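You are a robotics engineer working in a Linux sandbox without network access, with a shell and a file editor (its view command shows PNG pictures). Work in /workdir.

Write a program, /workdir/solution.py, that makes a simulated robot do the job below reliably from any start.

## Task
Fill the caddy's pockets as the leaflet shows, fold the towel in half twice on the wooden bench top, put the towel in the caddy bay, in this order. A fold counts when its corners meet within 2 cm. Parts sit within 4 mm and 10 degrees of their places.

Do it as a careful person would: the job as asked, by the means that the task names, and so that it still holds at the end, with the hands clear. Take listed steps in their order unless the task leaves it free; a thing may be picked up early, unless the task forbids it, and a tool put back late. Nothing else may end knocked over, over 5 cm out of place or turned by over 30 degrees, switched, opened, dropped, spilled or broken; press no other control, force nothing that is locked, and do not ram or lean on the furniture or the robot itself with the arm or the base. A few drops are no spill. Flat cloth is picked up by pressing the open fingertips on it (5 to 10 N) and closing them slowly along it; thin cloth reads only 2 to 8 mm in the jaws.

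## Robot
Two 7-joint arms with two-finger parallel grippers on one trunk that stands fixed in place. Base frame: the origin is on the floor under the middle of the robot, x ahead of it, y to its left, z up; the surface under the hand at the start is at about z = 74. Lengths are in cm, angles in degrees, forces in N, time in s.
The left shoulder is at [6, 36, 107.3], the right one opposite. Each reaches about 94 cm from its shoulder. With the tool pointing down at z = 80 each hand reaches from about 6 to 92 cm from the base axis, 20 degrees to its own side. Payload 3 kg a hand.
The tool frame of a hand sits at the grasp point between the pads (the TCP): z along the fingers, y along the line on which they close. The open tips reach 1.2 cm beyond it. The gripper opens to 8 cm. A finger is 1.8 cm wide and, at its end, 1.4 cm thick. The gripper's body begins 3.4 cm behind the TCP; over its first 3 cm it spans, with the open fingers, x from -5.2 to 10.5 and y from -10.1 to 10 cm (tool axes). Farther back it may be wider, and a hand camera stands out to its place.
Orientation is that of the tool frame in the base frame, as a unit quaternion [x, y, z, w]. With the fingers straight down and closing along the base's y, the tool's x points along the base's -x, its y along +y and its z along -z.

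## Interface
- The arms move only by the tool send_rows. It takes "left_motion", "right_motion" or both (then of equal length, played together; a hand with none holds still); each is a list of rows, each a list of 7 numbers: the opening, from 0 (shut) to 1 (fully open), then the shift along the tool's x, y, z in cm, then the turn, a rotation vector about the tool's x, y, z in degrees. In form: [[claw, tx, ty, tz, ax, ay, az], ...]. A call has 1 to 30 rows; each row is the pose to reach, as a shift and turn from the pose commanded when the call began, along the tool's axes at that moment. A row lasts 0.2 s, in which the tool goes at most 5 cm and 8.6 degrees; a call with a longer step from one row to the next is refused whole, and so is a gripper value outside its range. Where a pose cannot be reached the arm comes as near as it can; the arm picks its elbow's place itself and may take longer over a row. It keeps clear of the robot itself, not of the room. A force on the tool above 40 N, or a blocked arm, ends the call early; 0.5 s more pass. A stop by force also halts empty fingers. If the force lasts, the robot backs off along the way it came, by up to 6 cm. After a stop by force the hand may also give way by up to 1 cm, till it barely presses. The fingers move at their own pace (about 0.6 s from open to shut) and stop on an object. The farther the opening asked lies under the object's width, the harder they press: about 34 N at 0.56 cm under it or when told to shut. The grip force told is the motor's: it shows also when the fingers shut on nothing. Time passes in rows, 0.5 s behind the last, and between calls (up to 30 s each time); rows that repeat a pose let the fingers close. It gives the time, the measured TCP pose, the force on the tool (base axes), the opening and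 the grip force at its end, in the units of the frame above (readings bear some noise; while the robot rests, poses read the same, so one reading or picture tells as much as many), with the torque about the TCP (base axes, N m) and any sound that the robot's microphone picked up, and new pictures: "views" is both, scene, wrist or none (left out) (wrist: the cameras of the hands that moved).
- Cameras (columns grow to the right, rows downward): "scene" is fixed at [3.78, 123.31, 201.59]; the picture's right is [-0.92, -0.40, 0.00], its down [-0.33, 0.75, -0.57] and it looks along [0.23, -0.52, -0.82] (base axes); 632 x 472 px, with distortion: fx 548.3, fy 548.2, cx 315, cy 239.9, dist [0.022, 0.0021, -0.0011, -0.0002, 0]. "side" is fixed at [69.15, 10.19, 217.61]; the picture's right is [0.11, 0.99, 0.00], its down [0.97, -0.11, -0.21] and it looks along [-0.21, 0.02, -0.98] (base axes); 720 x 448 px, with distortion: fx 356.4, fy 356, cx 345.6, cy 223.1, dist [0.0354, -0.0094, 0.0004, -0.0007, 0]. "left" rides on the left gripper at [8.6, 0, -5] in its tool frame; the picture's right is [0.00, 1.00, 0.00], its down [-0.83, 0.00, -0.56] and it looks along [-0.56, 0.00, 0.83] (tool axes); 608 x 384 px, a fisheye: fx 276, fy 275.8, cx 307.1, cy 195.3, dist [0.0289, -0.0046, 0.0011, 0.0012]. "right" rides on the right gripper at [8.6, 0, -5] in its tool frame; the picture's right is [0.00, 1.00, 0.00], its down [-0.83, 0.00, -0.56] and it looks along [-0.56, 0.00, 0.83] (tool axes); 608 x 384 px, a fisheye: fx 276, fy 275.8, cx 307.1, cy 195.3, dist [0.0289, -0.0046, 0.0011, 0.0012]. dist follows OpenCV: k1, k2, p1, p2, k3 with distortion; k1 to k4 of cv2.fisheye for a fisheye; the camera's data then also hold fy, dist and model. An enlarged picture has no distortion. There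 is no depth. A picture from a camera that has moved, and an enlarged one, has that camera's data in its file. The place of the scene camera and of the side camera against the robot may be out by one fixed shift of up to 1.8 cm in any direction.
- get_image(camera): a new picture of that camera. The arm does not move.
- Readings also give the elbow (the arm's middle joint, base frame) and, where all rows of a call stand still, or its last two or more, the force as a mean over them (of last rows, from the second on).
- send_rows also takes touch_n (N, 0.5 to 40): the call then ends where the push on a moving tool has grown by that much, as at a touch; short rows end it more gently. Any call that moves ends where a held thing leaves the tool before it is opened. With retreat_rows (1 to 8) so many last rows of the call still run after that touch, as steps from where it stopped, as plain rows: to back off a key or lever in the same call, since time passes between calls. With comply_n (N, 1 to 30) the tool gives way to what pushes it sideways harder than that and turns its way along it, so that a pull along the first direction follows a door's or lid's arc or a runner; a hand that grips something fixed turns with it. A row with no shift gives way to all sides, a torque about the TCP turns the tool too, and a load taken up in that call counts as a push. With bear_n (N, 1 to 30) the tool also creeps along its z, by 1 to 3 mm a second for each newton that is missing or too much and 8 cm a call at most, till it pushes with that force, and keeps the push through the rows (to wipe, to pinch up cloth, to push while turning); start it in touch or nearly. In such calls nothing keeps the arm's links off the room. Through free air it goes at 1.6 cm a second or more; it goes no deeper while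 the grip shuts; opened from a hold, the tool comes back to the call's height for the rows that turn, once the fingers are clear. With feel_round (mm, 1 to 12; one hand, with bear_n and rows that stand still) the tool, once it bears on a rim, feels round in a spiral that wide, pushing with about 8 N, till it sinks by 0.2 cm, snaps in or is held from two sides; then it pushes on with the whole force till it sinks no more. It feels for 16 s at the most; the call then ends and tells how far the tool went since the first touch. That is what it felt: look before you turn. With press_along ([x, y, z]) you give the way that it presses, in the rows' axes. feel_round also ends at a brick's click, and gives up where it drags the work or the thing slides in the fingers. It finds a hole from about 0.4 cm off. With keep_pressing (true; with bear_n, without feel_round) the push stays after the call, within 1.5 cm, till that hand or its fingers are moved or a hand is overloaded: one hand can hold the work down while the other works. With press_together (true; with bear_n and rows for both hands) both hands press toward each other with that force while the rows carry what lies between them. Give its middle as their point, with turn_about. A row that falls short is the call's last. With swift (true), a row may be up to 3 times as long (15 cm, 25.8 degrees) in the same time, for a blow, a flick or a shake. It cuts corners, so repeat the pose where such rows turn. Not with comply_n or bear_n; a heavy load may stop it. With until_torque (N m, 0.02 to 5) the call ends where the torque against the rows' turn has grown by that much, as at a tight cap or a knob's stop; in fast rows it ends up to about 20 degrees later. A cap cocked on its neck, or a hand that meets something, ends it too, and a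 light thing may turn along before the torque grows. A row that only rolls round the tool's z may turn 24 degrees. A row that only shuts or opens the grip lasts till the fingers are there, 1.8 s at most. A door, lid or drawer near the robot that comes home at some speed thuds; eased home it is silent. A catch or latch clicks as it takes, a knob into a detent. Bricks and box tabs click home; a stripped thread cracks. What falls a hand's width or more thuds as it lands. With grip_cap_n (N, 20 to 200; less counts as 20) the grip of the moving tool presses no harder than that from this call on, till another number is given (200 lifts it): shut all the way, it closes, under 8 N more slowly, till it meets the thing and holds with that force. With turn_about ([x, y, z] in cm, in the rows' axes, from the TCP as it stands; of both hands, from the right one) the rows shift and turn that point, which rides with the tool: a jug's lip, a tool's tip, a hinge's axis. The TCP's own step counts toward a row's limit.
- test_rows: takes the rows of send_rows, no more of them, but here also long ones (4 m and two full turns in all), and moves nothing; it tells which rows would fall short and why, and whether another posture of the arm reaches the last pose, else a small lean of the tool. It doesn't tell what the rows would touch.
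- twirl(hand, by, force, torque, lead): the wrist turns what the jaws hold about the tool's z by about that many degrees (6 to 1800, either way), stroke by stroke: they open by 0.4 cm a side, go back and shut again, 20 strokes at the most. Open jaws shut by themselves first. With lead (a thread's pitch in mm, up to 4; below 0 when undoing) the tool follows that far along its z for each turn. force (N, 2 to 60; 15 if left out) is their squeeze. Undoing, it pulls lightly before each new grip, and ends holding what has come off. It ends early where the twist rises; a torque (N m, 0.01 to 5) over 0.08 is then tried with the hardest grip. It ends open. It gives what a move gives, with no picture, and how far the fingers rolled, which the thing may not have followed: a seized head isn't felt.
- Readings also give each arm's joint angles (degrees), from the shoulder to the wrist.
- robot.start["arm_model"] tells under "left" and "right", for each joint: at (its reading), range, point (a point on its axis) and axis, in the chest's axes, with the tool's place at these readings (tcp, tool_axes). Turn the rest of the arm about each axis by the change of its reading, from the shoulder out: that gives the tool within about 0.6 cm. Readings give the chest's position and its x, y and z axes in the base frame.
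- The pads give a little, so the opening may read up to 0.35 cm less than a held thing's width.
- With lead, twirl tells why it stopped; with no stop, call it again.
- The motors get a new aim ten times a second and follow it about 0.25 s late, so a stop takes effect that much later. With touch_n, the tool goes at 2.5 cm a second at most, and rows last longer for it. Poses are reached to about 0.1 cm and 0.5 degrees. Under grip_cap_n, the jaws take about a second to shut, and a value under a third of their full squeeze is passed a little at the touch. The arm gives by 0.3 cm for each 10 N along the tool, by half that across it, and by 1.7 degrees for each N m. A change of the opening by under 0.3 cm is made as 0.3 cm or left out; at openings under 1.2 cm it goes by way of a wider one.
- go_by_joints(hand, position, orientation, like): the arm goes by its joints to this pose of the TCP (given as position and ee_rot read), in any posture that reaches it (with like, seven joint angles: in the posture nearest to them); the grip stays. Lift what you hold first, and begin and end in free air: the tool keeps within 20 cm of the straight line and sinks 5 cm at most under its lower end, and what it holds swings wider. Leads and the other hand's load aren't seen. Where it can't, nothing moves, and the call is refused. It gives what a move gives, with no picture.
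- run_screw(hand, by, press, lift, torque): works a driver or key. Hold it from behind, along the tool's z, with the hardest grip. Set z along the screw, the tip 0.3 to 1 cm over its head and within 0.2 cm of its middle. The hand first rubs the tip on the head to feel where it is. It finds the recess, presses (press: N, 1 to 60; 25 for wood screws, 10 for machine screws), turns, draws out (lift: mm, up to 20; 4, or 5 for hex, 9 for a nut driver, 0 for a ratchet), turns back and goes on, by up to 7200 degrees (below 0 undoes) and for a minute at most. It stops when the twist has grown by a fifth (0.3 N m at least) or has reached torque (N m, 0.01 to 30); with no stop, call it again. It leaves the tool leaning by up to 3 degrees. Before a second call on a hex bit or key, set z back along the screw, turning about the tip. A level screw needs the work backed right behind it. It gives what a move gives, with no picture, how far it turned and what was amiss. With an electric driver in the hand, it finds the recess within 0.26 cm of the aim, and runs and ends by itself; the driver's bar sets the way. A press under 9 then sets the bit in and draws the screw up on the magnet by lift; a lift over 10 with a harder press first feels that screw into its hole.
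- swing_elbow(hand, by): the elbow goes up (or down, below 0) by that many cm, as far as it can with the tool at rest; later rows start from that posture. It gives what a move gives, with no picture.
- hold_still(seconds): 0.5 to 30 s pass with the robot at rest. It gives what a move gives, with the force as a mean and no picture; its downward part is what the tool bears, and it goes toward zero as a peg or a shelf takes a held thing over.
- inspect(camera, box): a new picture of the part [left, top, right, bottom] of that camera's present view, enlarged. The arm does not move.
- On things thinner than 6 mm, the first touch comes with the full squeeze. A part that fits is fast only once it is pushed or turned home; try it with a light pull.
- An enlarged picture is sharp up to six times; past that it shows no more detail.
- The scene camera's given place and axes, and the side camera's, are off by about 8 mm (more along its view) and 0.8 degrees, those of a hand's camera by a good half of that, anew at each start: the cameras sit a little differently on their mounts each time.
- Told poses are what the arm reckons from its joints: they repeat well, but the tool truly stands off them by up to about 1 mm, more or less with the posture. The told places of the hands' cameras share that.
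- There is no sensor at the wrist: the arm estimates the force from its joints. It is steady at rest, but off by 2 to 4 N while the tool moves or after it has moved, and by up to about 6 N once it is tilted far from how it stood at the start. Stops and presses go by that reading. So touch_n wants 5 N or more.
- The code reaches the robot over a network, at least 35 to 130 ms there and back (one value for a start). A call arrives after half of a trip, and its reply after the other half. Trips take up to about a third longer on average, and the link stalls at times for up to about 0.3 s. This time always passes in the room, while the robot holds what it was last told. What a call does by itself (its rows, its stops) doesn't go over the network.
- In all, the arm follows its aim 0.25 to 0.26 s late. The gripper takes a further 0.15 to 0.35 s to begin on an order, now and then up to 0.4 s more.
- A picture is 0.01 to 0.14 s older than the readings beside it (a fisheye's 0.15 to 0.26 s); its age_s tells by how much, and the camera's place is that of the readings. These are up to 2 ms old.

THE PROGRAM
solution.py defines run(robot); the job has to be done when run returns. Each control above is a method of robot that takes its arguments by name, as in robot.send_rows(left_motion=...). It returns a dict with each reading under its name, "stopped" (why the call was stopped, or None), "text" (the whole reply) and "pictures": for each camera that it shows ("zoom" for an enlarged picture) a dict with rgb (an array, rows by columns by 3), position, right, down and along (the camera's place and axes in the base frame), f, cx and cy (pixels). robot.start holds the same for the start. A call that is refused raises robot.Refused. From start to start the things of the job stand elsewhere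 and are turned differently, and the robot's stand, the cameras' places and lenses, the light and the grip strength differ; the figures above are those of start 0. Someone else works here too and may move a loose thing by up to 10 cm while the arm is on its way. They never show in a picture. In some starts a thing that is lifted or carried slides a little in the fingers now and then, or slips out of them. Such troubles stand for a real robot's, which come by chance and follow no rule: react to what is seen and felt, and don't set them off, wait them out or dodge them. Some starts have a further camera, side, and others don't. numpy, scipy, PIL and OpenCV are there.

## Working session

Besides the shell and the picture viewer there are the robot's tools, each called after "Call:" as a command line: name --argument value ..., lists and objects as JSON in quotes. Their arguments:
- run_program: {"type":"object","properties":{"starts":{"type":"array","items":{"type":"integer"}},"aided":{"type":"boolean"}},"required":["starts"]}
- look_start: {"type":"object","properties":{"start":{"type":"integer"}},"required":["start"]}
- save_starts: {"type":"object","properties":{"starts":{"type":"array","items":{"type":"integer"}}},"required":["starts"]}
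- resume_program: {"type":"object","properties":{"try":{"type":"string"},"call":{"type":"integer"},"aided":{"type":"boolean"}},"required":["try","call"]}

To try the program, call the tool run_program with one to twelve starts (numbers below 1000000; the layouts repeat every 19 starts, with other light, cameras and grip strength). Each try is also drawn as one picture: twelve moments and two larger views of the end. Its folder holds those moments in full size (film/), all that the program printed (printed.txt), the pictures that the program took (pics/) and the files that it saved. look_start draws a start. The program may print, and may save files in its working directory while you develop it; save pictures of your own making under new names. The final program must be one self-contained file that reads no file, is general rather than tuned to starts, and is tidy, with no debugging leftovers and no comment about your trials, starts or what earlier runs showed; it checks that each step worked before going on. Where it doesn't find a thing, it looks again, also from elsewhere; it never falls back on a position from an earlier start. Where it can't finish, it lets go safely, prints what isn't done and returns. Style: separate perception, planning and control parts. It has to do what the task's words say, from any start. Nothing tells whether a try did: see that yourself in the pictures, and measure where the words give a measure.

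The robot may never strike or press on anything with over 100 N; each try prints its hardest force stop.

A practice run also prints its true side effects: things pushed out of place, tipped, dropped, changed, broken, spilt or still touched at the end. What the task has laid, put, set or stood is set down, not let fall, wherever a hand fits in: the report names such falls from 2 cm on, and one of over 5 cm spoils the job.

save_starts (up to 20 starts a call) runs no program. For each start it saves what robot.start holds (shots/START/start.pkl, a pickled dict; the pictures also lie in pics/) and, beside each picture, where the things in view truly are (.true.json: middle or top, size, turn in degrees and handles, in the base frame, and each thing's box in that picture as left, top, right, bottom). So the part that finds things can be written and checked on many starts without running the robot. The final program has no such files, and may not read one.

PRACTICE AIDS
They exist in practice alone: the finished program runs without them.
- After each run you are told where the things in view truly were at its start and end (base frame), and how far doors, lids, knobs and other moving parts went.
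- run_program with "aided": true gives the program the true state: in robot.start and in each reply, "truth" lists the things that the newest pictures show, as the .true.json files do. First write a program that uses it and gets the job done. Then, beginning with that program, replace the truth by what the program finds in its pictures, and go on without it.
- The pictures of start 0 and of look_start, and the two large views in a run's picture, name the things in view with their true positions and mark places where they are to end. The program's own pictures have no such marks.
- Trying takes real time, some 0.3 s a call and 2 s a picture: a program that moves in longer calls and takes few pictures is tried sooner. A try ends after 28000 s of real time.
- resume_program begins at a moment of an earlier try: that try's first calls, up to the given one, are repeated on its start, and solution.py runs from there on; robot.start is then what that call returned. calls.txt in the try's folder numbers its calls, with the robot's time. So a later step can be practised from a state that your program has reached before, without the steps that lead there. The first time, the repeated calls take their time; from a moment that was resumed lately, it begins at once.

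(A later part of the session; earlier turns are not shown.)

```bash
cd /workdir; for d in runs/103_*; do echo == $d; grep -E "\] joints|by joints" $d/log.txt | cut -c1-80 | head -8; done; grep -n -A3 -B6 "SPREAD 698" runs/103_start1092/log.txt | cut -c1-400; grep -n "1909\]" runs/103_start1092/log.txt | cut -c1-900
```

```text
== runs/103_start1065
[1321] by joints right [-105.8, 43.2, 128.7, 152.4, -36.6, 63.4, -39.9]
[1331] joints [1.1, -21.2, -15.5, 142.1] [67.8, -39.0, -45.5, 153.0]
[1492] joints [4.8, 30.3, -29.4, 115.5] [67.4, -38.7, -45.8, 153.1]
[1842] joints [95.0, -58.9, -112.9, 108.4] [53.9, -33.0, -32.4, 154.0]
[1982] joints [93.5, -61.8, -110.3, 108.4] [52.4, -32.6, -31.0, 154.3]
[2117] joints [92.7, -63.6, -108.8, 109.5] [51.2, -32.3, -30.3, 154.8]
[2258] joints [74.6, -61.0, -103.2, 126.8] [47.7, -30.9, -26.6, 154.2]
[2348] joints [82.3, -48.2, -98.0, 151.2] [47.3, -31.3, -26.4, 154.6]
== runs/103_start1066
[1429] by joints right [147.3, 44.3, -127.9, 151.8, 37.3, 64.7, -98.3]
[1436] joints [-13.0, -20.7, -2.8, 142.8] [67.7, -38.5, -45.2, 153.0]
[1678] joints [3.9, -21.9, -18.8, 142.1] [53.3, -33.1, -31.6, 155.1]
[1816] joints [4.5, 29.7, -29.1, 115.9] [50.2, -31.6, -28.5, 154.0]
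[1971] joints [97.0, -54.7, -116.0, 109.6] [49.9, -31.1, -28.6, 154.1]
[2065] joints [83.4, -39.3, -114.8, 131.1] [47.1, -30.7, -25.1, 154.4]
[2674] joints [89.8, -74.8, -101.0, 108.1] [41.0, -30.0, -19.5, 154.4]
[2778] joints [71.6, -76.4, -96.7, 126.7] [36.1, -29.1, -14.4, 154.5]
== runs/103_start1071
[1813] by joints right [-107.0, 42.8, 130.1, 152.4, -35.4, 63.2, -40.6]
[1820] joints [18.7, -24.1, -31.8, 141.6] [67.6, -39.1, -45.5, 153.2]
[1962] joints [20.1, 35.8, -45.6, 114.7] [66.5, -38.7, -44.2, 153.7]
[2325] joints [109.1, 34.2, -128.4, 142.9] [46.5, -30.6, -25.0, 154.2]
[2328] by joints left [87.1, 1.7, -136.0, 127.6, 1.2, 53.4, -139.6]
[2509] joints [90.5, -72.6, -100.3, 110.8] [43.1, -30.4, -21.9, 155.1]
[3081] joints [90.1, -72.6, -102.5, 108.2] [30.3, -28.6, -9.0, 154.9]
[3237] joints [72.2, -72.9, -97.9, 126.8] [29.5, -28.4, -8.4, 155.2]
== runs/103_start1073
[1401] by joints right [150.0, 39.6, -119.1, 144.8, 38.9, 63.2, -85.8]
[1408] joints [-4.8, -15.6, -22.3, 136.9] [68.9, -23.0, -34.0, 146.9]
[1549] joints [-11.7, 27.6, -24.8, 118.6] [54.3, -19.8, -19.6, 146.4]
[1799] joints [10.5, -17.9, -36.5, 136.5] [50.7, -19.9, -15.9, 147.4]
[2169] joints [91.7, -49.6, -122.6, 108.4] [35.3, -19.4, -1.0, 147.2]
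[2172] by joints left [59.0, -36.5, -103.2, 108.5, -38.5, 67.2, -120.2]
[2714] joints [81.3, -76.8, -100.7, 104.1] [21.2, -19.7, 12.7, 147.6]
[2999] joints [58.0, -56.7, -67.9, 131.8] [11.5, -20.9, 22.3, 147.5]
== runs/103_start1074
[1366] by joints right [146.5, 45.8, -127.3, 152.3, 38.9, 65.6, -99.5]
[1373] joints [98.2, -52.5, -119.1, 108.5] [67.8, -39.0, -45.4, 153.1]
[1521] joints [97.7, -53.9, -117.5, 108.9] [68.4, -40.0, -46.0, 153.7]
[1627] joints [83.4, -39.7, -115.9, 129.1] [68.3, -38.8, -46.0, 152.9]
[1803] joints [19.6, 22.0, -38.4, 131.8] [67.6, -39.4, -45.3, 153.4]
[2040] joints [35.4, 24.5, -10.3, 119.1] [67.1, -39.2, -45.1, 153.4]
== runs/103_start1075
[2704] joints [9.0, -22.1, -23.4, 141.5] [73.1, -41.4, -49.5, 152.1]
[2877] joints [8.7, 32.5, -34.1, 114.6] [71.8, -40.9, -49.0, 152.2]
[3034] joints [99.8, -50.4, -120.3, 110.2] [73.6, -42.2, -49.9, 152.3]
[3144] joints [86.1, -36.2, -119.1, 129.4] [74.7, -44.8, -51.1, 153.2]
[3296] joints [19.3, 21.8, -38.2, 131.9] [74.8, -43.7, -51.4, 152.5]
[3543] joints [-112.9, -33.1, 137.1, 117.1] [74.1, -43.7, -51.0, 152.6]
[3548] by joints left [-136.4, 30.3, 93.8, 125.1, -34.4, 62.3, -114.4]
== runs/103_start1076
[1168] joints [9.6, 35.8, -37.5, 112.0] [-5.3, -32.0, 26.6, 155.0]
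[1373] joints [94.4, -60.3, -110.6, 110.4] [-4.3, -31.8, 25.6, 155.1]
[1632] joints [65.8, -62.2, -62.6, 137.6] [-25.6, -40.4, 45.9, 153.8]
[1952] joints [89.2, -77.3, -99.5, 108.6] [-25.7, -40.8, 45.9, 153.4]
[2054] joints [71.6, -78.5, -95.9, 127.0] [-26.7, -40.2, 46.5, 153.3]
[2267] joints [22.9, 22.6, -41.2, 132.2] [-26.6, -40.1, 46.5, 153.2]
[2618] joints [-112.3, -32.7, 136.6, 117.8] [-26.5, -40.3, 46.0, 153.7]
[2623] by joints left [-137.5, 32.0, 95.4, 126.1, -36.4, 62.6, -112.5]
== runs/103_start1078
[1329] joints [6.8, 26.4, -23.5, 121.3] [-4.4, -33.6, 10.2, 158.6]
[1491] joints [24.9, 31.8, -41.3, 120.5] [-4.5, -33.7, 10.1, 159.0]
[1607] joints [96.0, -25.8, -120.8, 138.6] [-8.6, -33.4, 13.9, 158.3]
[1795] joints [110.1, -27.2, -123.0, 135.3] [-8.5, -33.7, 14.1, 158.2]
[2048] joints [-6.4, 40.8, 43.5, 105.8] [-8.2, -33.6, 13.8, 158.2]
== runs/103_start1079
[1098] joints [10.4, 35.6, -38.0, 112.6] [-25.3, -40.1, 45.8, 153.6]
[1303] joints [93.4, -63.0, -109.9, 107.3] [-30.5, -42.2, 49.9, 152.3]
[1429] joints [75.5, -57.9, -104.5, 127.0] [-31.3, -43.3, 50.7, 152.0]
[1579] joints [19.2, 21.7, -37.9, 132.3] [-30.6, -43.2, 50.1, 153.0]
[1835] joints [-112.2, -33.0, 136.2, 117.6] [-31.0, -43.2, 50.5, 152.7]
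[1840] by joints left [-137.7, 31.9, 95.0, 126.1, -36.0, 62.2, -113.3]
== runs/103_start1080
[1002] joints [-8.6, 8.4, -18.8, 143.4] [86.9, -58.3, -60.8, 151.0]
[1584] by joints right [146.0, 45.5, -127.1, 152.0, 38.7, 65.5, -99.7]
[1593] joints [-6.1, 31.0, -20.9, 112.7] [99.6, -79.8, -64.8, 148.4]
[1612] joints [20.1, -24.3, -32.8, 141.2] [98.4, -77.6, -64.8, 148.6]
[1762] joints [9.4, 35.4, -37.1, 112.3] [59.5, -34.8, -37.6, 153.1]
[1859] joints [78.1, -50.3, -108.6, 127.5] [58.3, -34.4, -36.9, 153.7]
[2033] joints [15.9, 20.9, -34.5, 132.0] [58.8, -35.2, -37.6, 154.2]
[2350] joints [-111.6, -33.2, 135.7, 117.8] [58.8, -34.8, -37.7, 153.6]
== runs/103_start1081
[4802] joints [60.0, -63.5, -74.4, 120.5] [15.8, -7.2, 29.3, 133.8]
[5207] joints [67.9, -67.5, -100.1, 111.1] [34.5, -5.8, 10.7, 133.2]
[5596] joints [76.1, -70.2, -107.1, 103.4] [29.9, -6.2, 15.3, 133.4]
[5688] joints [65.0, -57.8, -97.5, 131.3] [29.9, -6.4, 15.3, 133.7]
[5742] joints [67.1, -59.1, -97.8, 129.3] [29.9, -6.4, 15.3, 133.8]
[6102] joints [68.5, -72.7, -99.6, 109.2] [20.3, -7.0, 24.8, 134.1]
[6209] joints [74.3, -69.3, -96.4, 121.6] [20.3, -6.7, 24.8, 133.6]
[6607] joints [54.7, -47.7, -78.0, 122.1] [13.8, -7.0, 31.0, 133.6]
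== runs/103_start1092
[1278] joints [11.0, -17.8, -36.8, 136.2] [-34.0, -42.9, 63.5, 144.0]
[1308] joints [11.0, -17.7, -36.7, 136.3] [-33.3, -42.9, 63.0, 144.1]
[1320] joints [11.0, -17.6, -36.5, 136.2] [-33.3, -42.8, 62.9, 144.2]
[1335] joints [10.7, -17.8, -36.4, 136.4] [-33.5, -42.7, 63.3, 144.1]
[1698] joints [8.0, -17.0, -34.0, 136.2] [-23.7, -33.6, 55.5, 145.4]
[1839] joints [-2.3, 29.6, -34.2, 118.3] [-28.2, -37.3, 59.3, 145.4]
[1983] joints [6.4, 20.8, -42.8, 131.6] [-14.5, -27.6, 47.2, 145.9]
[2580] joints [87.2, -64.5, -110.7, 102.5] [-27.6, -37.0, 58.9, 145.3]
203-[1748] #30 665.5 [[55.4, 71.3, 75.0], [40.5, 54.5, 74.1], [61.2, 24.9, 74.7], [45.0, 37.8, 79.9]] area 514 [(57.1,71.0 a30 s2/2), (40.6,54.3 a90 s17/7)]
204-[1771] sweep left [58.42 68.79] yaw -18 lean 2 w0.32
205-[1804] stretched [(29.2, 0.5), (30.4, 1.9), (31.6, 8.1)] 4 0.29 0.29
206-[1814]    682.0 stopped in row 10 (left hand): the arm was blocked (arm near the other arm); the commanded pose is now the mea l [28.97 70.59 91.29] F[-2.2 -4.2 -1.6] w0.29 r [29.34 39.89 91.39] F[-1.4  5.  -2.4] w0.29 [[2.29, 0.58], [2.41, 0.42]]
207-[1839] joints [-2.3, 29.6, -34.2, 118.3] [-28.2, -37.3, 59.3, 145.4]
208-[1849] #31 698.6 [[51.5, 75.3, 74.4], [32.5, 75.1, 74.1], [31.9, 35.4, 74.1], [49.0, 40.0, 75.2]] area 803 [(32.0,35.8 a90 s26/20), (52.4,37.6 a100 s20/31), (52.8,74.5 a61 s2/3), (32.7,75.4 a87 s18/32)]
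209:[1849] SPREAD 698.6
210-[1849] @ flat [[32.5, 75.1, 74.1], [51.5, 75.3, 74.4], [49.0, 40.0, 75.2], [31.9, 35.4, 74.1]]
211-[1891] sweep left [46.02 72.58] yaw -91 lean 0 w0.24 right [45.52 38.6 ] yaw 89 lean 22 w0.31
212-[1909]    SHORT [[8.79, 0.39], [10.96, 0.26]] [<[27.51 71.64 81.  ] yaw 90.0 z [ 0.   -0.01 -1.  ]>, <[27.51 37.85 81.  ] yaw -90.0 z [ 0.    0.01 -1.  ]>] 19, -5.81, 119.39] | right hand out of reach, approached as far as the arm can: row 7 (row 7: the arm would meet the other arm; short by 2.1 cm and 0.0 degrees) | left joints allow a turn about the tool's z of: [10.0, -30.0] | right joints 
212:[1909]    SHORT [[8.79, 0.39], [10.96, 0.26]] [<[27.51 71.64 81.  ] yaw 90.0 z [ 0.   -0.01 -1.  ]>, <[27.51 37.85 81.  ] yaw -90.0 z [ 0.    0.01 -1.  ]>] 19, -5.81, 119.39] | right hand out of reach, approached as far as the arm can: row 7 (row 7: the arm would meet the other arm; short by 2.1 cm and 0.0 degrees) | left joints allow a turn about the tool's z of: [10.0, -30.0] | right joints allow a turn about the tool's z of: [0.0, -180.0] | chest position: [0.02, 0.01, 107.3] | chest axes: [[1.0, 0.0001, -0.0002], [-0.0001, 1.0, -0.0001], [0.0002, 0.0001, 1.0]] | stops so far: 1
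```

```bash
cd /workdir; cat kin.py | head -60; grep -n "def middle_yaw" -A8 src/*.py; grep -n "PARKING" src/*.py
```

```text
import numpy as np, pickle
from scipy.spatial.transform import Rotation as Rot
from scipy.optimize import least_squares
d=pickle.load(open('/workdir/shots/0/start.pkl','rb')); M=d['arm_model']; C=np.array(d['chest position'])
def fk(h,q):
    m=M[h]; R=np.eye(3); t=np.zeros(3); pts=[]
    for a,p,ax,qq in zip(m['at'],m['point'],m['axis'],q):
        p=np.array(p); pts.append(R@p+t+C); r=Rot.from_rotvec(np.radians(qq-a)*np.array(ax)/np.linalg.norm(ax)).as_matrix()
        t=R@(p-r@p)+t; R=R@r
    return R@m['tcp']+t+C, R@np.array(m['tool_axes']).T, np.array(pts)
def ik(h,p,R,q0=None):
    m=M[h]; lo,hi=np.array(m['range']).T; q0=np.clip(m['at'] if q0 is None else q0,lo+1,hi-1)
    def f(q):
        a,b,_=fk(h,q); return np.r_[a-p,Rot.from_matrix(R.as_matrix().T@b).as_rotvec()*20,(q[2]-0)*1e-3]
    s=least_squares(f,q0,bounds=(lo,hi)); return s.x,np.linalg.norm(s.fun[:6])
src/e_plan.py:18:def middle_yaw(hand, point):
src/e_plan.py-19-    return heading(point - SHOULDERS[hand]) + WRIST_MIDDLE[hand]
src/e_plan.py-20-
src/e_plan.py-21-
src/e_plan.py-22-def yaw_and_lean(hand, pose):
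src/e_plan.py-23-    """A tool's yaw, unwound to lie within the wrist's travel, and its lean as a rotation vector."""
src/e_plan.py-24-    along = pose.R[:, 2]
src/e_plan.py-25-    upright = turn(np.cross(along, -Z) + 1e-9, angle_between(along, -Z)) @ pose.R
src/e_plan.py-26-    middle = middle_yaw(hand, pose.p)
src/g_parts.py:8:PARKING = {'left': Pose((36, 62, 106), tool_turn(0)), 'right': Pose((36, -45, 106), tool_turn(0))}
src/g_parts.py:255:        self.arms.go('left', PARKING['left'])
src/h_towel.py:28:        arms.go('right', self.raised('right', 22), PARKING['right'])
```

```bash
cd /workdir; cat lf.py; python lf.py 103 1065 1066 1071 1075 2>&1 | cut -c1-200 | head -120
```

```text
import sys,re
run=sys.argv[1]
for s in sys.argv[2:]:
    print('\n==',s,end=' '); last=''
    for l in open(f'runs/{run}_start{s}/log.txt'):
        l=re.sub(r'^\[\d+\] ','',l.rstrip()).replace('np.float64','').replace(', ',',')
        l=re.sub(r' +',' ',l).replace('[ ','[').replace(' ]',']')
        if l.startswith('@ flat'): print('z',[round(c[2]-74,1) for c in eval(l[7:])],end=' '); on=1
        elif l.startswith('@'):
            m=re.search(r'size (\[.*?\]) notch (\[.*?\]) area \d+ \| (pairs.*?) \[.*?\] (.*)',l)
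            if m: print('\n  ',*m.groups(),end=' ')
            else: print(*l.split()[1:2],*re.findall(r'max ([\d.]+)',l),end=' ')
        elif l.startswith('#') and 'area' in l: last=l.split()[0]
        elif l.startswith('SPREAD'): print('\n SPREAD',l.split()[1],last,end=' ')
        elif l.startswith('round'): print('r',end=' ')
        elif l.startswith(('REDO','RESULT','STUCK','Trace','clamped','PARTS','FORCED','IRONED','no room','by joints')): print(l[:14] if l[0] in 'Rb' else l[:22],end=' ')
        elif l.startswith('sweep') and l.count('yaw')==2: print(re.findall(r' w([\d.]+)',l),end=' ')
        elif l.startswith('sweep'): sw=re.findall(r' w([\d.]+)',l)
        elif 'SHORT' in l or 'orce' in l or 'REFUSED' in l: print('\n   !',l[:100],end=' ')
        if l.startswith('clamped'): print('w1',*sw,end=' ')

== 1065 
   !  94.4 stopped in row 7 (right hand): the force on the tool changed by as much as was asked; the comm 
   !  112.5 stopped in row 4 (right hand): the force on the tool changed by as much as was asked; the com 
   !  174.8 stopped in row 4 (right hand): the force on the tool changed by as much as was asked; the com 
   !  251.7 stopped in row 4 (right hand): the force on the tool changed by as much as was asked; the com 
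   !  368.4 stopped in row 7 (right hand): the force on the tool changed by as much as was asked; the com PARTS [] 405.6 r by joints righ r r r r 
 SPREAD 800.4 #26 z [0.5, 1.6, 0.5, 1.6] ['0.24', '0.24'] 
   [39.58 14.17] [0.28 0.88 1.7 0.05] pairs 1.9 1.9 max 39.5 [[0.0,0.0,1.9],[0.8,-1.5,1.1],[0.3,-39.5,0.1],[0.3,-38.7,1.8]] REDO r r 
 SPREAD 1003.7 #42 z [0.1, 0.4, 0.1, 0.3] ['0.24', '0.24'] 
   [39.74 14.41] [0.35 0.85 1.3 0.55] pairs 0.5 2.1 max 39.2 [[0.0,0.0,0.2],[0.5,0.0,0.1],[1.6,-37.8,0.8],[0.0,-39.2,0.7]] clamped 0.4 w1 0.28 
   [20.04 13.83] [0.48 0.5 0.5 0.31] pairs 0.5 2.1 max 2.4 [[0.0,0.0,0.1],[-0.2,-0.5,0.2],[1.1,-1.7,1.3],[-0.1,0.0,1.1]] pressed 2.3 STUCK time cap RESULT ['the t 
== 1066 
   !  77.4 stopped in row 4 (right hand): the force on the tool changed by as much as was asked; the comm 
   !  134.5 stopped in row 3 (right hand): the force on the tool changed by as much as was asked; the com 
   !  SHORT [[1.44,13.74]] [<[39.18 3.25 88.47] yaw 128.7 z [0.12 -0.15 -0.98]>] t angles: [163.6,-26.4,- PARTS ['the cell is no r 
   !  SHORT [[18.1,33.9]] [<[44.48 19.57 146.] yaw -120.0 z [0.41 0.71 -0.57]>] _joint angles: [163.7,-31 by joints righ r r r 
 SPREAD 731.7 #31 z [1.3, 0.7, 1.3, 0.1] ['0.38', '0.26'] 
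   [38.39 14.99] [1.62 2.38 2.06 1.08] pairs 1.5 0.7 max 39.3 [[0.0,0.0,1.3],[0.6,0.9,0.2],[0.3,-37.8,0.1],[-0.1,-38.4,0.1]] REDO r 
 SPREAD 916.6 #46 z [0.8, 1.7, 0.5, 0.1] ['0.26', '0.26'] 
   [39.58 14.2] [0.53 0.89 1.16 0.1] pairs 1.5 1.2 max 40.0 [[0.0,0.0,2.1],[0.4,-1.1,1.2],[0.2,-39.9,0.1],[-0.3,-38.8,0.1]] clamped 0.38 w1 0.51 
   [20.05 13.81] [0.58 0.49 0.36 0.49] pairs 0.4 0.9 max 1.2 [[0.0,0.0,0.1],[-0.2,-0.3,0.2],[-1.1,-0.3,0.4],[-0.3,-0.1,0.7]] pressed 1.1 
   [20.2 14.11] [0.73 0.47 0.81 0.64] pairs 0.5 1.0 max 1.3 [[0.0,0.0,-1.3],[-0.3,-0.4,-1.2],[-1.3,-0.3,-1.4],[-0.8,0.0,-0.6]] clamp 2.0 hang 2.2 turned 2.7 down 2.9 by joints left STUCK time cap RESU
== 1071 
   !  111.9 stopped in row 4 (right hand): the force on the tool changed by as much as was asked; the com 
   !  SHORT [[0.65,8.85]] [<[27.07 -18.12 86.71] yaw 173.8 z [0.19 -0.02 -0.98]>] oint angles: [-12.9,-73 
   !  516.1 stopped in row 7 (right hand): the force on the tool changed by as much as was asked; the com PARTS ['the motor is n r by joints righ r r by joints left r r 
   !  1225.9 stopped in row 10 (left hand): the force on the tool passed its limit at 40 N (the readings  
 SPREAD 1257.5 #35 z [0.5, 0.3, 0.1, 1.5] ['0.36', '0.29'] 
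   [39.22 14.03] [0.73 0.62 1.4 0.24] pairs 1.0 2.1 max 40.3 [[0.0,0.0,0.5],[0.1,-0.9,0.1],[0.0,-40.3,0.1],[0.2,-38.9,1.7]] clamped 0.38 w1 0.41 
   [19.99 13.77] [0.57 0.57 0.17 0.39] pairs 1.1 2.5 max 2.5 [[0.0,0.0,0.1],[-0.3,-1.0,0.3],[-0.6,0.0,0.1],[0.6,-0.5,2.2]] pressed 2.1 
   [19.6 14.] [0.77 0.54 0.46 0.74] pairs 1.5 2.4 max 3.0 [[0.0,0.0,-1.4],[-0.9,-1.0,-0.7],[-1.0,0.0,-0.9],[-0.7,-0.3,1.5]] clamp 3.2 hang 2.9 turned 3.0 down 2.6 
   [19.93 13.68] [0.75 0.71 0.51 0.23] pairs 1.8 2.6 max 2.7 [[0.0,0.0,0.7],[0.6,1.6,1.1],[0.8,0.8,1.1],[-0.9,0.9,3.1]] pressed 2.7 RESULT ['the m 
== 1075 
   !  84.8 stopped in row 6 (right hand): the force on the tool changed by as much as was asked; the comm 
   !  106.0 stopped in row 5 (right hand): the force on the tool changed by as much as was asked; the com 
   !  112.7 stopped in row 5 (right hand): the force on the tool changed by as much as was asked; the com 
   !  122.4 stopped in row 3 (right hand): the force on the tool changed by as much as was asked; the com 
   !  644.0 stopped in row 4 (right hand): the force on the tool changed by as much as was asked; the com PARTS ['the motor is n r r r 
 SPREAD 1471.9 #18 z [0.1, 1.6, 0.5, 0.1] ['0.23', '0.23'] 
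   [39.75 14.09] [0.19 0.73 0.92 0.11] pairs 0.6 1.0 max 38.9 [[0.0,0.0,0.2],[0.6,0.0,0.1],[0.9,-38.8,0.8],[0.0,-38.9,1.1]] clamped 0.4 w1 0.29 
   [19.87 13.81] [0.58 0.57 0.61 0.34] pairs 0.3 1.0 max 1.5 [[0.0,0.0,0.1],[0.2,0.0,0.3],[0.0,-1.2,1.0],[0.4,-0.3,0.9]] pressed 1.3 
   [20. 14.55] [1.18 0.39 1.28 0.08] pairs 0.2 1.0 max 1.3 [[0.0,0.0,-1.0],[0.0,0.0,-0.8],[-0.6,-1.1,-0.5],[0.0,-0.3,-0.3]] clamp 1.6 hang 1.3 turned 2.3 down 2.5 by joints left 
   [19.65 14.3] [0.93 0.34 0.45 0.48] pairs 0.3 0.8 max 2.0 [[0.0,0.0,0.7],[0.0,0.2,0.9],[0.3,1.8,1.4],[-0.1,1.1,1.4]] pressed 2.0 RESULT ['the m 
```

```bash
cd /workdir; cat src/d_towel.py; grep -n "class Relief" -A45 src/e_plan.py; grep -n "def hand_points" -A22 src/e_plan.py; grep -n "def tool_turn" -A8 src/*.py
```

```text
# ======================================================================================
# Perception: the towel
# ======================================================================================

CROSS_STRIPES = (5.7, 19.5)     # from a corner to where the first two stripes meet the long edge
CELL_CM = 0.2
BENCH_GRID = np.stack(np.meshgrid(np.arange(24, 84, CELL_CM), np.arange(-20, 100, CELL_CM), [TABLE + 0.15],
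                                  indexing='ij'), -1)[:, :, 0]


def round_brush(radius):
    return cv2.getStructuringElement(cv2.MORPH_ELLIPSE, (2 * int(radius / CELL_CM) + 1,) * 2)


def cells_at(points):
    """The column and row of BENCH_GRID under each point."""
    return (points - BENCH_GRID[0, 0])[..., 1::-1] / CELL_CM


def in_sight(view, solids, height):
    """The cells of BENCH_GRID that a view shows, with some solids (each given by its corners) in the way."""
    eye, hidden = view.pose.p, np.zeros(BENCH_GRID.shape[:2], np.uint8)
    for corners in solids:
        spots = eye + (corners - eye) * (BENCH_GRID[0, 0, 2] + height - eye[2]) / np.minimum(corners[:, 2:] - eye[2], -1)
        cv2.fillConvexPoly(hidden, cv2.convexHull(np.int32(cells_at(spots).round())), 1)
    return (sample(view.clear, view.project(BENCH_GRID + height * Z)) > 0.5) & (cv2.dilate(hidden, round_brush(0.2)) == 0)


def is_red(r, g, b, tinge):
    """The towel's colour, with at most so much of a yellow tinge."""
    return (r - g > 0.2 * r + 8) & (g - b < tinge * (r - g)) & (b - g < 0.4 * (r - g))


def towel_mask(view, grid, seen):
    """The cells of a grid in which a view shows the towel: red cloth, and the pale stripes that adjoin it."""
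    r, g, b = np.moveaxis(sample(view.rgb, view.project(grid)) + 6, -1, 0)
    red = cv2.morphologyEx(np.uint8(seen & is_red(r, g, b, 0.21)), cv2.MORPH_OPEN, round_brush(0.4))
    pale = seen & (r * b > 0.96 * g * g) & (r > 1.06 * g) & (g - b < 0.14 * r) & (r > 70)
    cloth = cv2.morphologyEx(red | pale & cv2.dilate(red, round_brush(1.0)), cv2.MORPH_OPEN, round_brush(0.2))
    return cv2.morphologyEx(cloth, cv2.MORPH_CLOSE, round_brush(0.8)) > 0


def find_towel(views, caddy, height=0.0):
    """The towel's outline. From two sides, its raised parts count where they stand."""
    walls, grid = [caddy(solid.corners) for solid in CADDY_BODY[1:]], BENCH_GRID + height * Z
    seen = np.array([in_sight(view, walls, height) for view in views])
    masks = np.array([towel_mask(view, grid, cells) for view, cells in zip(views, seen)])
    mask = ndimage.binary_fill_holes(largest_patch(masks.any(0) & (masks | ~seen).all(0)))
    colours = np.array([sample(view.rgb, view.project(grid)) + 1 for view in views])
    pale = (ramp(colours[..., 1] / colours[..., 0], 0.42, 0.6) * masks).max(0)
    return Outline(mask, seen.any(0), np.float32(pale * cv2.erode(np.uint8(mask), round_brush(0.4))))


def rise_at(corner, view, caddy, height):
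    """How far the towel stands above a height at a corner, by how far beyond it a slanted view shows the cloth."""
    sight, points = corner - view.pose.p, find_towel([view], caddy, height).points - corner
    beyond = points[np.linalg.norm(points, axis=1) < 5, :2] @ sight[:2]
    return max(beyond, default=0.0) * -sight[2] / (sight[:2] @ sight[:2])


def spot_tips(view, holder):
    """Where a view shows the lowest tips of the towel that hangs from a point, in the upright plane through that point."""
    aside = unit(np.cross(holder - view.pose.p, Z))
    upright = Pose(holder, np.array([-Z, aside, np.cross(aside, Z)]).T) @ Pose(-BENCH_GRID[0, BENCH_GRID.shape[1] // 2])
    grid = upright(BENCH_GRID)
    seen = (sample(view.clear, view.project(grid)) > 0.5) & (abs((grid - holder) @ aside) < 20)
    red = seen & is_red(*np.moveaxis(sample(view.rgb, view.project(grid)) + 6, -1, 0), 0.55)
    outline = Outline(largest_patch(ndimage.binary_closing(red | towel_mask(view, grid, seen), np.ones((7, 3)))), seen)
    tips = [corner.tip for corner in outline.corners if corner.tip[0] > outline.points[:, 0].max() - 3]
    cloth = BENCH_GRID[outline.mask]
    return [upright(cloth[np.linalg.norm(cloth - tip, axis=1) < 3.4].mean(0)) for tip in tips]


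def meeting_point(eyes, spots):
    """How far the lines of sight from some eyes to some spots miss a common point, and that point."""
    across = np.eye(3) - np.einsum('ni,nj->nij', *[unit(np.subtract(spots, eyes))] * 2)
    point = np.linalg.solve(across.sum(0), np.einsum('nij,nj->i', across, eyes))
    return np.linalg.norm(np.einsum('nij,nj->ni', across, point - eyes), axis=1).max(), point


def find_tip(views, holder):
    """A point just inside the hanging towel's lowest tip, on which some level views agree; or None."""
    eyes = np.array([view.pose.p for view in views])
    matches = [meeting_point(eyes, spots) for spots in itertools.product(*[spot_tips(view, holder) for view in views])]
    LOG('tips', [(round(float(m), 2), p) for m, p in matches])  # DEV
    points = [point for miss, point in matches if miss < 0.8 and np.linalg.norm((point - holder)[:2]) < 13]
    return min(points, key=lambda point: point[2], default=None)


@dataclass(eq=False)
class Corner:
    """A convex corner of the towel's outline."""
    tip: np.ndarray
    sides: np.ndarray       # the directions in which the outline leaves the tip: clockwise, anticlockwise
    straight: np.ndarray    # how far the outline runs straight along each of them

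    @property
    def angle(self):
        return angle_between(*self.sides)

    @property
    def outward(self):
        return -unit(self.sides.sum(0))

    @property
    def doubt(self):
        """Near 0 for what looks like a true corner of the cloth, lying flat."""
        return max(self.angle - 92, (88 - self.angle) / 3, 0) / 15 + np.maximum(7 - self.straight, 0).sum() / 6

    def __repr__(self): return f'({self.tip[0]:.1f},{self.tip[1]:.1f} a{self.angle:.0f} s{self.straight[0]:.0f}/{self.straight[1]:.0f})'  # DEV


class Outline:
    """The towel's outline on the bench: points at even spacing, anticlockwise."""

    def __init__(self, mask, seen, pale=None):
        self.mask, self.pale, self.area = mask, pale, mask.sum() * CELL_CM ** 2
        self.points = np.zeros((0, 3))
        self.all_corners, self.corners = [], []     # the second list leaves out those that may be partly hidden
        if self.area < 10:
            return
        ring = max(cv2.findContours(np.uint8(mask), cv2.RETR_EXTERNAL, cv2.CHAIN_APPROX_NONE)[0], key=len)[:, 0]
        ring = ndimage.gaussian_filter1d(BENCH_GRID[ring[:, 1], ring[:, 0]], 1.0, axis=0, mode='wrap')
        ring = ring if np.cross(ring, np.roll(ring, -1, 0))[:, 2].sum() > 0 else ring[::-1]
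        along = np.r_[0, np.cumsum(np.linalg.norm(np.roll(ring, -1, 0) - ring, axis=1))]
        self.points = np.stack([np.interp(np.arange(0, along[-1], CELL_CM), along[:-1], axis, period=along[-1])
                                for axis in ring.T], -1)
        span = int(3.0 / CELL_CM)
        back, ahead = (unit(np.roll(self.points, shift, 0) - self.points) for shift in (span, -span))
        bend = np.degrees(np.arctan2(np.cross(ahead, back)[:, 2], -(ahead * back).sum(1)))
        peaks = (bend > 40) & (bend == ndimage.maximum_filter1d(bend, 2 * span, mode='wrap'))
        free = sample(cv2.erode(np.float32(seen), round_brush(0.6), borderValue=0), cells_at(self.points)) > 0.5
        self.all_corners = [self._corner(index) for index in np.flatnonzero(peaks)]
        self.corners = list(itertools.compress(self.all_corners, free[peaks]))

    def _corner(self, index):
        ring = np.roll(self.points, -index, 0)
        runs = [ring[:len(ring) // 2:-1], ring[:len(ring) // 2]]
        lines = [fit_line(run[int(0.8 / CELL_CM):int(5.0 / CELL_CM)]) for run in runs]
        (start, way), (other_start, other_way) = lines
        tip = start + way * np.cross(other_start - start, other_way)[2] / (np.cross(way, other_way)[2] + 1e-9)
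        tip = tip if np.linalg.norm(tip - ring[0]) < 0.9 else ring[0]
        return Corner(tip, np.array([way, other_way]), np.array([straight_length(run) for run in runs]))

    def long_side(self, corner):
        """The direction of a corner's side, if the stripes show it as a long edge that nothing lies on; else None."""
        stripe, shift, skew, depth = np.meshgrid(CROSS_STRIPES, np.arange(-2.8, 1.5, 0.2), np.linspace(-0.24, 0.24, 7),
                                                 np.arange(1.5, 6, 0.5), indexing='ij')
        along = (stripe + shift + skew * (depth - 3.5))[..., None]
        for way, turning in zip(corner.sides, (-Z, Z)):
            pale = sample(self.pale, cells_at(corner.tip + along * way + depth[..., None] * np.cross(turning, way)))
            if pale.mean(-1).max((1, 2)).min() > 0.75:
                return way
        return None

    def nearest(self, point, within):
        """The corner nearest to a point, or None."""
        near = [corner for corner in self.corners if np.linalg.norm((corner.tip - point)[:2]) < within]
        return min(near, key=lambda corner: np.linalg.norm(corner.tip - point), default=None)

    def closest_point(self, point):
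        return self.points[np.linalg.norm(self.points - point, axis=1).argmin()]

    def bulge(self, first, second):
        """How far the outline strays from the straight line between two corners."""
        return max(np.linalg.norm(self.closest_point(point) - point) for point in np.linspace(first.tip, second.tip, 20))

    def inner_points(self):
        """Points well inside the outline, the innermost first."""
        depth = ndimage.distance_transform_edt(self.mask)[::5, ::5] * CELL_CM
        return BENCH_GRID[::5, ::5][depth > 2.8][np.argsort(-depth[depth > 2.8])]

    def extent(self, way):
        """How far the outline reaches back and forth along a direction."""
        return np.percentile(self.points @ way, (4, 96))


class Sheet:
    """The rectangle that the folded towel fills; its first side is the one nearest to a given direction."""

    def __init__(self, outline, near):
        self.outline = outline
        angle = cv2.minAreaRect(np.float32(outline.points[:, :2]))[2]
        self.along = turn(Z, heading(near) + wrap(angle - heading(near), 90)) @ X
        self.across = np.cross(self.along, Z)
        axes = np.array([self.along, self.across])
        extents = np.array([outline.extent(way) for way in axes])
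        self.middle, self.size = extents.mean(1) @ axes + outline.points[0, 2] * Z, np.ptp(extents, axis=1)
        self.corners = np.array([self.spot(*signs) for signs in ((1, 1), (1, -1), (-1, -1), (-1, 1))])
        self.notches = np.array([np.linalg.norm(outline.closest_point(corner) - corner) for corner in self.corners])

    def spot(self, along, across):
        """A point on the sheet; -1 and 1 stand for its edges."""
        return self.middle + (along * self.size[0] * self.along + across * self.size[1] * self.across) / 2

    def is_like(self, size, slack, notch):
        """Is it a rectangle of a size, with corners that lack no more than a notch?"""
        return abs(self.size - size).max() < slack and self.notches.max() < notch

    def __repr__(self): return f'sheet {self.middle[:2]} h{heading(self.along):.0f} size {self.size} notch {self.notches}'  # DEV


def fit_line(points):
    """A point on the line that fits some points best, and its direction from the first toward the last."""
    way = np.linalg.svd(points - points.mean(0), full_matrices=False)[2][0]
    return points.mean(0), way * np.sign(way @ (points[-1] - points[0]))


def straight_length(run):
    """How far a run of points keeps close to its chord."""
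    for end in range(10, len(run), 3):
        chord = run[end] - run[3]
        if abs(np.cross(run[3:end] - run[3], unit(chord))[:, 2]).max() > 0.35 + 0.02 * np.linalg.norm(chord):
            return np.linalg.norm(run[end - 3] - run[0])
    return np.linalg.norm(run[-1] - run[0])


def find_bench_edge(views, y_from, y_to):
    """The x of the wooden bench's near edge, by each of the views that show it from over the bench."""
    strip = BENCH_GRID[:int(16 / CELL_CM), (BENCH_GRID[0, :, 1] > y_from) & (BENCH_GRID[0, :, 1] < y_to)] - 0.15 * Z
    edges = []
    for view in views:
        rgb = sample(view.rgb, view.project(strip))
        rise = ndimage.gaussian_filter1d(np.percentile(rgb[..., 1] - rgb[..., 2], 65, axis=1), 1.5, order=1)
        top = int(rise.argmax())
        if rise[top] > 3 and view.pose.p[0] > strip[top, 0, 0] + 2:
            near = slice(max(top - 3, 0), top + 4)
            edges.append(np.average(strip[near, 0, 0], weights=np.maximum(rise[near], 0) ** 2))
    return edges
73:class Relief:
74-    """The heights of all that stands on the benches, on a fine level grid."""
75-    STEP = 0.125
76-    MARGINS = (0.12, 0.25, 0.45, 0.8, 1.3)
77-
78-    def __init__(self, scene, without=(), clutter_height=7.0):
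79-        self.origin = GROUND[0, 0, :2]
80-        fine = int(0.5 / self.STEP)
81-        self.heights = np.float32(TABLE + clutter_height * scene.clutter).repeat(fine, 0).repeat(fine, 1)
82-        solids = scene.fixtures() + [(s, scene.leaflet) for s in LEAFLET if scene.leaflet]
83-        solids += [(s, p.pose) for p in scene.parts if p not in without for s in p.kind.solids if s.facing is None]
84-        for solid, pose in solids:
85-            self._add(pose(solid.corners))
86-        self.swollen = []
87-        for margin in self.MARGINS:
88-            size = 2 * int(round(margin / self.STEP)) + 1
89-            self.swollen.append(cv2.dilate(self.heights, cv2.getStructuringElement(cv2.MORPH_ELLIPSE, (size, size))))
90-
91-    def _cells(self, points):
92-        cells = ((points[..., :2] - self.origin) / self.STEP).round().astype(int)
93-        return np.clip(cells, 0, np.array(self.heights.shape) - 1)
94-
95-    def _add(self, corners):
96-        (i0, j0), (i1, j1) = self._cells(corners.min(0)), self._cells(corners.max(0)) + 1
97-        xy = np.stack(np.mgrid[i0:i1, j0:j1], -1) * self.STEP + self.origin
98-        sides, faces = ConvexHull(corners[:, :2]).equations, ConvexHull(corners).equations
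99-        faces = np.unique(faces[faces[:, 2] > 0.05].round(4), axis=0)
100-        top = (-(xy @ faces[:, :2].T + faces[:, 3]) / faces[:, 2]).min(-1)
101-        inside = (xy @ sides[:, :2].T + sides[:, 2] < 0.02).all(-1)
102-        self.heights[i0:i1, j0:j1] = np.maximum(self.heights[i0:i1, j0:j1], top * inside)
103-
104-    def clearance(self, points):
105-        """How far some points keep clear as they come down from above; room below counts double."""
106-        i, j = self._cells(points).T
107-        best = 0.0
108-        for margin, heights in zip(self.MARGINS, self.swollen):
109-            room = 2.0 * (points[:, 2] - heights[i, j]).min()
110-            best = max(best, min(room, margin))
111-            if room < margin:
112-                break
113-        return best
114-
115-    def lift_needed(self, points):
116-        """How far some points must rise to pass over everything with the widest margin."""
117-        i, j = self._cells(points).T
118-        return (self.swollen[-1][i, j] - points[:, 2]).max() + 1.0
63:def hand_points(opening):
64-    """Points on the gripper's surface, closest together at the finger tips."""
65-    return np.vstack([box_surface(low, high, 0.45 + 0.12 * abs(high[2] - TIP)) for low, high in hand_boxes(opening)])
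66-
67-
68-@functools.lru_cache(maxsize=None)
69-def part_points(kind):
70-    return np.vstack([box_surface(s.corners.min(0), s.corners.max(0), 0.6) for s in kind.solids if s.facing is None])
71-
72-
73-class Relief:
74-    """The heights of all that stands on the benches, on a fine level grid."""
75-    STEP = 0.125
76-    MARGINS = (0.12, 0.25, 0.45, 0.8, 1.3)
77-
78-    def __init__(self, scene, without=(), clutter_height=7.0):
79-        self.origin = GROUND[0, 0, :2]
80-        fine = int(0.5 / self.STEP)
81-        self.heights = np.float32(TABLE + clutter_height * scene.clutter).repeat(fine, 0).repeat(fine, 1)
82-        solids = scene.fixtures() + [(s, scene.leaflet) for s in LEAFLET if scene.leaflet]
83-        solids += [(s, p.pose) for p in scene.parts if p not in without for s in p.kind.solids if s.facing is None]
84-        for solid, pose in solids:
85-            self._add(pose(solid.corners))
src/e_plan.py:13:def tool_turn(yaw=0.0, pitch=0.0):
src/e_plan.py-14-    """A downward tool. At yaw 0 its camera is on the -x side; a positive pitch raises the camera."""
src/e_plan.py-15-    return turn(Z, yaw) @ turn(Y, pitch) @ DOWN
src/e_plan.py-16-
src/e_plan.py-17-
src/e_plan.py-18-def middle_yaw(hand, point):
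src/e_plan.py-19-    return heading(point - SHOULDERS[hand]) + WRIST_MIDDLE[hand]
src/e_plan.py-20-
src/e_plan.py-21-
```

```bash
cd /workdir; grep -h "@ pressed" runs/10[23]_*/log.txt | sed 's/np.float64//g' | cut -c1-220; grep -n "def REL" -A14 src/a_head.py
```

```text
[1262] @ pressed 0.26 | pairs 0.9 1.1 max 1.5 [36.1, 62.0] [[0.0, 0.0, 0.1], [-0.3, -0.7, 0.6], [-1.0, -0.1, 1.0], [-0.1, -0.2, 1.6]]
[1532] @ pressed 0.25 | pairs 1.5 1.0 max 1.6 [59.4, 6.7] [[0.0, 0.0, 0.7], [0.6, 1.3, 1.1], [1.0, 0.8, 1.6], [0.1, 0.7, 2.1]]
[1385] @ pressed -0.30 | pairs 0.5 0.9 max 0.9 [35.4, 61.8] [[0.0, 0.0, 0.1], [-0.1, -0.4, 0.4], [-0.2, -0.8, 0.5], [0.3, -0.1, 0.5]]
[1094] @ pressed 0.05 | pairs 0.4 0.6 max 0.7 [35.2, 61.4] [[0.0, 0.0, 0.4], [0.0, -0.4, 0.5], [-0.5, -0.3, 0.7], [-0.2, 0.2, 0.8]]
[1382] @ pressed 0.25 | pairs 0.5 0.4 max 0.6 [59.4, 6.9] [[0.0, 0.0, 1.3], [0.0, 0.5, 1.3], [0.3, 0.5, 1.5], [0.0, 0.3, 1.6]]
[1236] @ pressed -0.12 | pairs 1.2 0.8 max 1.2 [36.7, 61.6] [[0.0, 0.0, 0.3], [-0.9, -0.8, 0.5], [-0.7, 0.0, 0.3], [-1.0, 0.0, 1.0]]
[1489] @ pressed 0.02 | pairs 1.1 0.8 max 1.4 [57.8, 6.8] [[0.0, 0.0, 0.7], [0.8, 0.7, 0.9], [0.7, 0.2, 0.9], [0.9, 0.7, 1.5]]
[1079] @ pressed -0.34 | pairs 0.2 0.8 max 1.0 [36.2, 61.2] [[0.0, 0.0, 0.1], [0.0, -0.1, 0.3], [-0.8, 0.2, 0.5], [-0.3, 0.8, 0.6]]
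[1414] @ pressed -0.41 | pairs 0.4 0.4 max 0.9 [58.1, 7.1] [[0.0, 0.0, 0.7], [0.1, 0.3, 1.0], [0.7, 0.2, 1.3], [0.4, 0.0, 1.4]]
[3204] @ pressed 0.41 | pairs 0.5 2.2 max 2.3 [35.5, 61.4] [[0.0, 0.0, 0.1], [-0.2, -0.5, 0.2], [1.1, -1.7, 1.1], [-0.1, 0.2, 1.0]]
[3012] @ pressed -0.26 | pairs 0.4 0.9 max 1.1 [36.4, 61.9] [[0.0, 0.0, 0.1], [-0.2, -0.3, 0.2], [-1.1, -0.3, 0.2], [-0.3, -0.1, 0.5]]
[3473] @ pressed 0.28 | pairs 1.0 2.1 max 2.1 [35.5, 62.0] [[0.0, 0.0, 0.1], [-0.3, -1.0, 0.2], [-0.6, 0.0, 0.1], [0.4, -0.3, 1.9]]
[3712] @ pressed 0.61 | pairs 1.8 2.6 max 2.7 [59.5, 6.9] [[0.0, 0.0, 0.7], [0.6, 1.6, 1.1], [0.8, 0.8, 1.1], [-0.9, 0.9, 3.1]]
[1851] @ pressed 0.50 | pairs 0.8 1.3 max 1.5 [35.9, 61.7] [[0.0, 0.0, 0.2], [-0.7, -0.4, 0.3], [-0.6, -0.1, 0.4], [-0.5, 0.3, 1.6]]
[2065] @ pressed 0.54 | pairs 1.2 1.3 max 1.4 [59.0, 7.0] [[0.0, 0.0, 0.8], [0.8, 0.9, 1.1], [0.7, 0.7, 1.1], [0.2, 0.3, 2.2]]
[3340] @ pressed -0.25 | pairs 0.2 0.9 max 1.3 [35.9, 62.3] [[0.0, 0.0, 0.1], [0.1, 0.0, 0.3], [-0.2, -1.1, 0.7], [0.2, -0.3, 0.7]]
[3578] @ pressed -0.39 | pairs 0.3 0.8 max 2.0 [59.7, 6.3] [[0.0, 0.0, 0.7], [0.0, 0.2, 0.9], [0.3, 1.8, 1.4], [-0.1, 1.1, 1.4]]
[2336] @ pressed 0.75 | pairs 0.5 1.0 max 1.5 [35.4, 60.8] [[0.0, 0.0, 0.1], [-0.4, -0.3, 0.2], [-0.4, -1.0, 1.2], [-0.2, -0.1, 1.5]]
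[2656] @ pressed 0.74 | pairs 0.6 0.8 max 1.8 [58.5, 6.8] [[0.0, 0.0, 0.9], [0.3, 0.5, 0.9], [0.3, 1.3, 1.9], [0.0, 0.9, 2.5]]
[1845] @ pressed 0.70 | pairs 1.0 0.8 max 1.2 [36.0, 52.4] [[0.0, 0.0, 0.5], [-0.5, -0.9, 0.4], [-0.7, -0.5, 0.5], [-0.9, -0.1, 1.2]]
[2069] @ pressed 0.49 | pairs 1.6 0.9 max 1.6 [59.4, -3.0] [[0.0, 0.0, 0.9], [1.0, 1.2, 0.9], [1.0, 1.0, 1.0], [0.8, 0.6, 1.8]]
[1633] @ pressed 0.18 | pairs 0.7 0.5 max 1.1 [35.6, 61.9] [[0.0, 0.0, 0.3], [-0.3, -0.6, 0.6], [-1.0, 0.0, 0.7], [-0.6, 0.3, 0.9]]
[1868] @ pressed 0.44 | pairs 1.2 0.5 max 1.3 [59.4, 7.2] [[0.0, 0.0, 1.0], [0.5, 1.0, 1.4], [1.0, 0.5, 1.7], [0.6, 0.2, 1.7]]
[2079] @ pressed 0.68 | pairs 0.7 1.2 max 1.3 [35.8, 61.3] [[0.0, 0.0, 0.1], [-0.4, -0.2, 0.6], [-0.7, -0.5, 0.6], [-0.4, 0.4, 1.3]]
[2388] @ pressed 0.52 | pairs 1.0 1.1 max 1.6 [59.1, 7.1] [[0.0, 0.0, 0.7], [0.7, 0.3, 1.4], [0.7, 1.2, 1.2], [0.4, 0.6, 2.1]]
119:def REL(arms, tag):  # DEV
120-    C = TOWEL(arms)  # DEV
121-    if C is None: return LOG('@', tag, 'unseen')  # DEV
122-    C = C[ORDER]; d = lambda i, j: round(float(np.linalg.norm(C[i] - C[j])), 1)  # DEV
123-    LOG('@', tag, f'| pairs {d(0, 1)} {d(2, 3)} max {max(d(i, j) for i in range(4) for j in range(i))}', C[0, :2].round(1).tolist(), (C - C[0] * (1, 1, 0) - (0, 0, 74)).round(1).tolist())  # DEV
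124-ORDER = [0, 1, 2, 3]  # DEV
125-def NAME(arms):  # DEV
126-    C = TOWEL(arms)  # DEV
127-    if C is not None: ORDER[:] = [int(np.argmax((C - C.mean(0))[:, :2] @ d)) for d in ((-1, 1), (1, 1), (1, -1), (-1, -1))]; LOG('@ flat', C[ORDER].tolist())  # DEV
128-def TIPSHOW(arms, view, spot):  # DEV
129-    im = np.clip(view.rgb, 0, 255).astype(np.uint8).copy(); C = TOWEL(arms); n = len(SHOWN); SHOWN.append(n)  # DEV
130-    for s in spot: cv2.circle(im, tuple(int(v) for v in view.project(s)), 5, (0, 255, 255), 2)  # DEV
131-    for i, c in enumerate(C if C is not None else []): cv2.putText(im, str(i + 1), tuple(int(v) for v in view.project(c) + (-4, 4)), 0, .5, (0, 200, 0), 2)  # DEV
132-    cv2.imwrite(f'o{n:02d}.png', im[:, 104:504, ::-1]); LOG(f'#{n}', arms.reply['time_s'], spot, None if C is None else C.tolist())  # DEV
133-def HOOK(*a): return None  # DEV
```

```bash
cd /workdir; for d in runs/103_*; do echo -n "$d "; tail -1 $d/calls.txt | cut -c1-50; ls -l --time-style=+%H:%M $d/log.txt | awk '{print $6}'; done; ls runs/103_start1081 | head -20; head -3 runs/103_start1081/calls.txt; ls -l --time-style=+%H:%M runs/102_start1016/log.txt
```

```text
runs/103_start1065 596 1129.7 s send_rows
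16:07
runs/103_start1066 592 1110.2 s send_rows
16:08
runs/103_start1071 727 1461.5 s get_image
16:16
runs/103_start1073 645 1083.0 s send_rows
16:08
runs/103_start1074 406 772.9 s get_image
15:47
runs/103_start1075 727 1675.4 s get_image
16:14
runs/103_start1076 467 860.9 s get_image
15:57
runs/103_start1078 378 703.4 s get_image
15:47
runs/103_start1079 345 652.1 s get_image
15:44
runs/103_start1080 422 814.6 s get_image
15:53
runs/103_start1081 1378 2953.9 s send_rows
17:13
runs/103_start1092 620 1058.1 s send_rows
16:07
calls.txt
film
film.png
log.txt
o00.png
o01.png
o02.png
o03.png
o04.png
o05.png
o06.png
o07.png
o08.png
o09.png
o10.png
o11.png
o12.png
o13.png
o14.png
o15.png
1 2.0 s send_rows
2 3.0 s send_rows
3 3.1 s get_image
-rw-r--r-- 1 agent agent 8237 15:02 runs/102_start1016/log.txt
```

```bash
cd /workdir; for d in runs/103_* runs/102_*; do echo -n "$d: "; grep -E "PARTS|SPREAD|REDO|RESULT|STUCK" $d/log.txt | sed -E 's/^\[[0-9]+\] //; s/\[.*\]//' | cut -c1-22 | tr '\n' ' '; echo; done
```

```text
runs/103_start1065: PARTS  405.6 SPREAD 800.4 REDO SPREAD 1003.7 STUCK time cap RESULT  1129.7 
runs/103_start1066: PARTS  371.7 SPREAD 731.7 REDO SPREAD 916.6 STUCK time cap RESULT  1110.2 
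runs/103_start1071: PARTS  802.3 SPREAD 1257.5 RESULT  1461.4 
runs/103_start1073: PARTS  408.3 STUCK time cap RESULT  1083.0 
runs/103_start1074: PARTS  383.4 SPREAD 585.9 RESULT  772.8 
runs/103_start1075: PARTS  1226.4 SPREAD 1471.9 RESULT  1675.3 
runs/103_start1076: PARTS  264.2 SPREAD 641.6 RESULT  860.8 
runs/103_start1078: PARTS  283.3 SPREAD 505.9 RESULT  703.3 
runs/103_start1079: PARTS  257.1 SPREAD 452.3 RESULT  652.0 
runs/103_start1080: PARTS  291.1 SPREAD 605.4 RESULT  814.5 
runs/103_start1081: PARTS  2237.9 STUCK time cap RESULT  2953.9 
runs/103_start1092: PARTS  383.7 SPREAD 698.6 STUCK time cap RESULT  1058.1 
runs/102_start1009: SPREAD 177.6 RESULT True 393.9 
runs/102_start1011: SPREAD 229.3 STUCK time cap 
runs/102_start1014: SPREAD 209.5 REDO STUCK time cap 
runs/102_start1016: SPREAD 205.2 REDO STUCK time cap 
runs/102_start1017: STUCK time cap 
runs/102_start1018: STUCK time cap 
runs/102_start1019: SPREAD 152.0 RESULT True 366.7 
runs/102_start1022: SPREAD 199.4 RESULT True 411.8 
runs/102_start1023: SPREAD 152.0 RESULT True 405.5 
runs/102_start1025: SPREAD 313.2 STUCK time cap 
runs/102_start1035: STUCK time cap 
runs/102_start1054: STUCK time cap 
```

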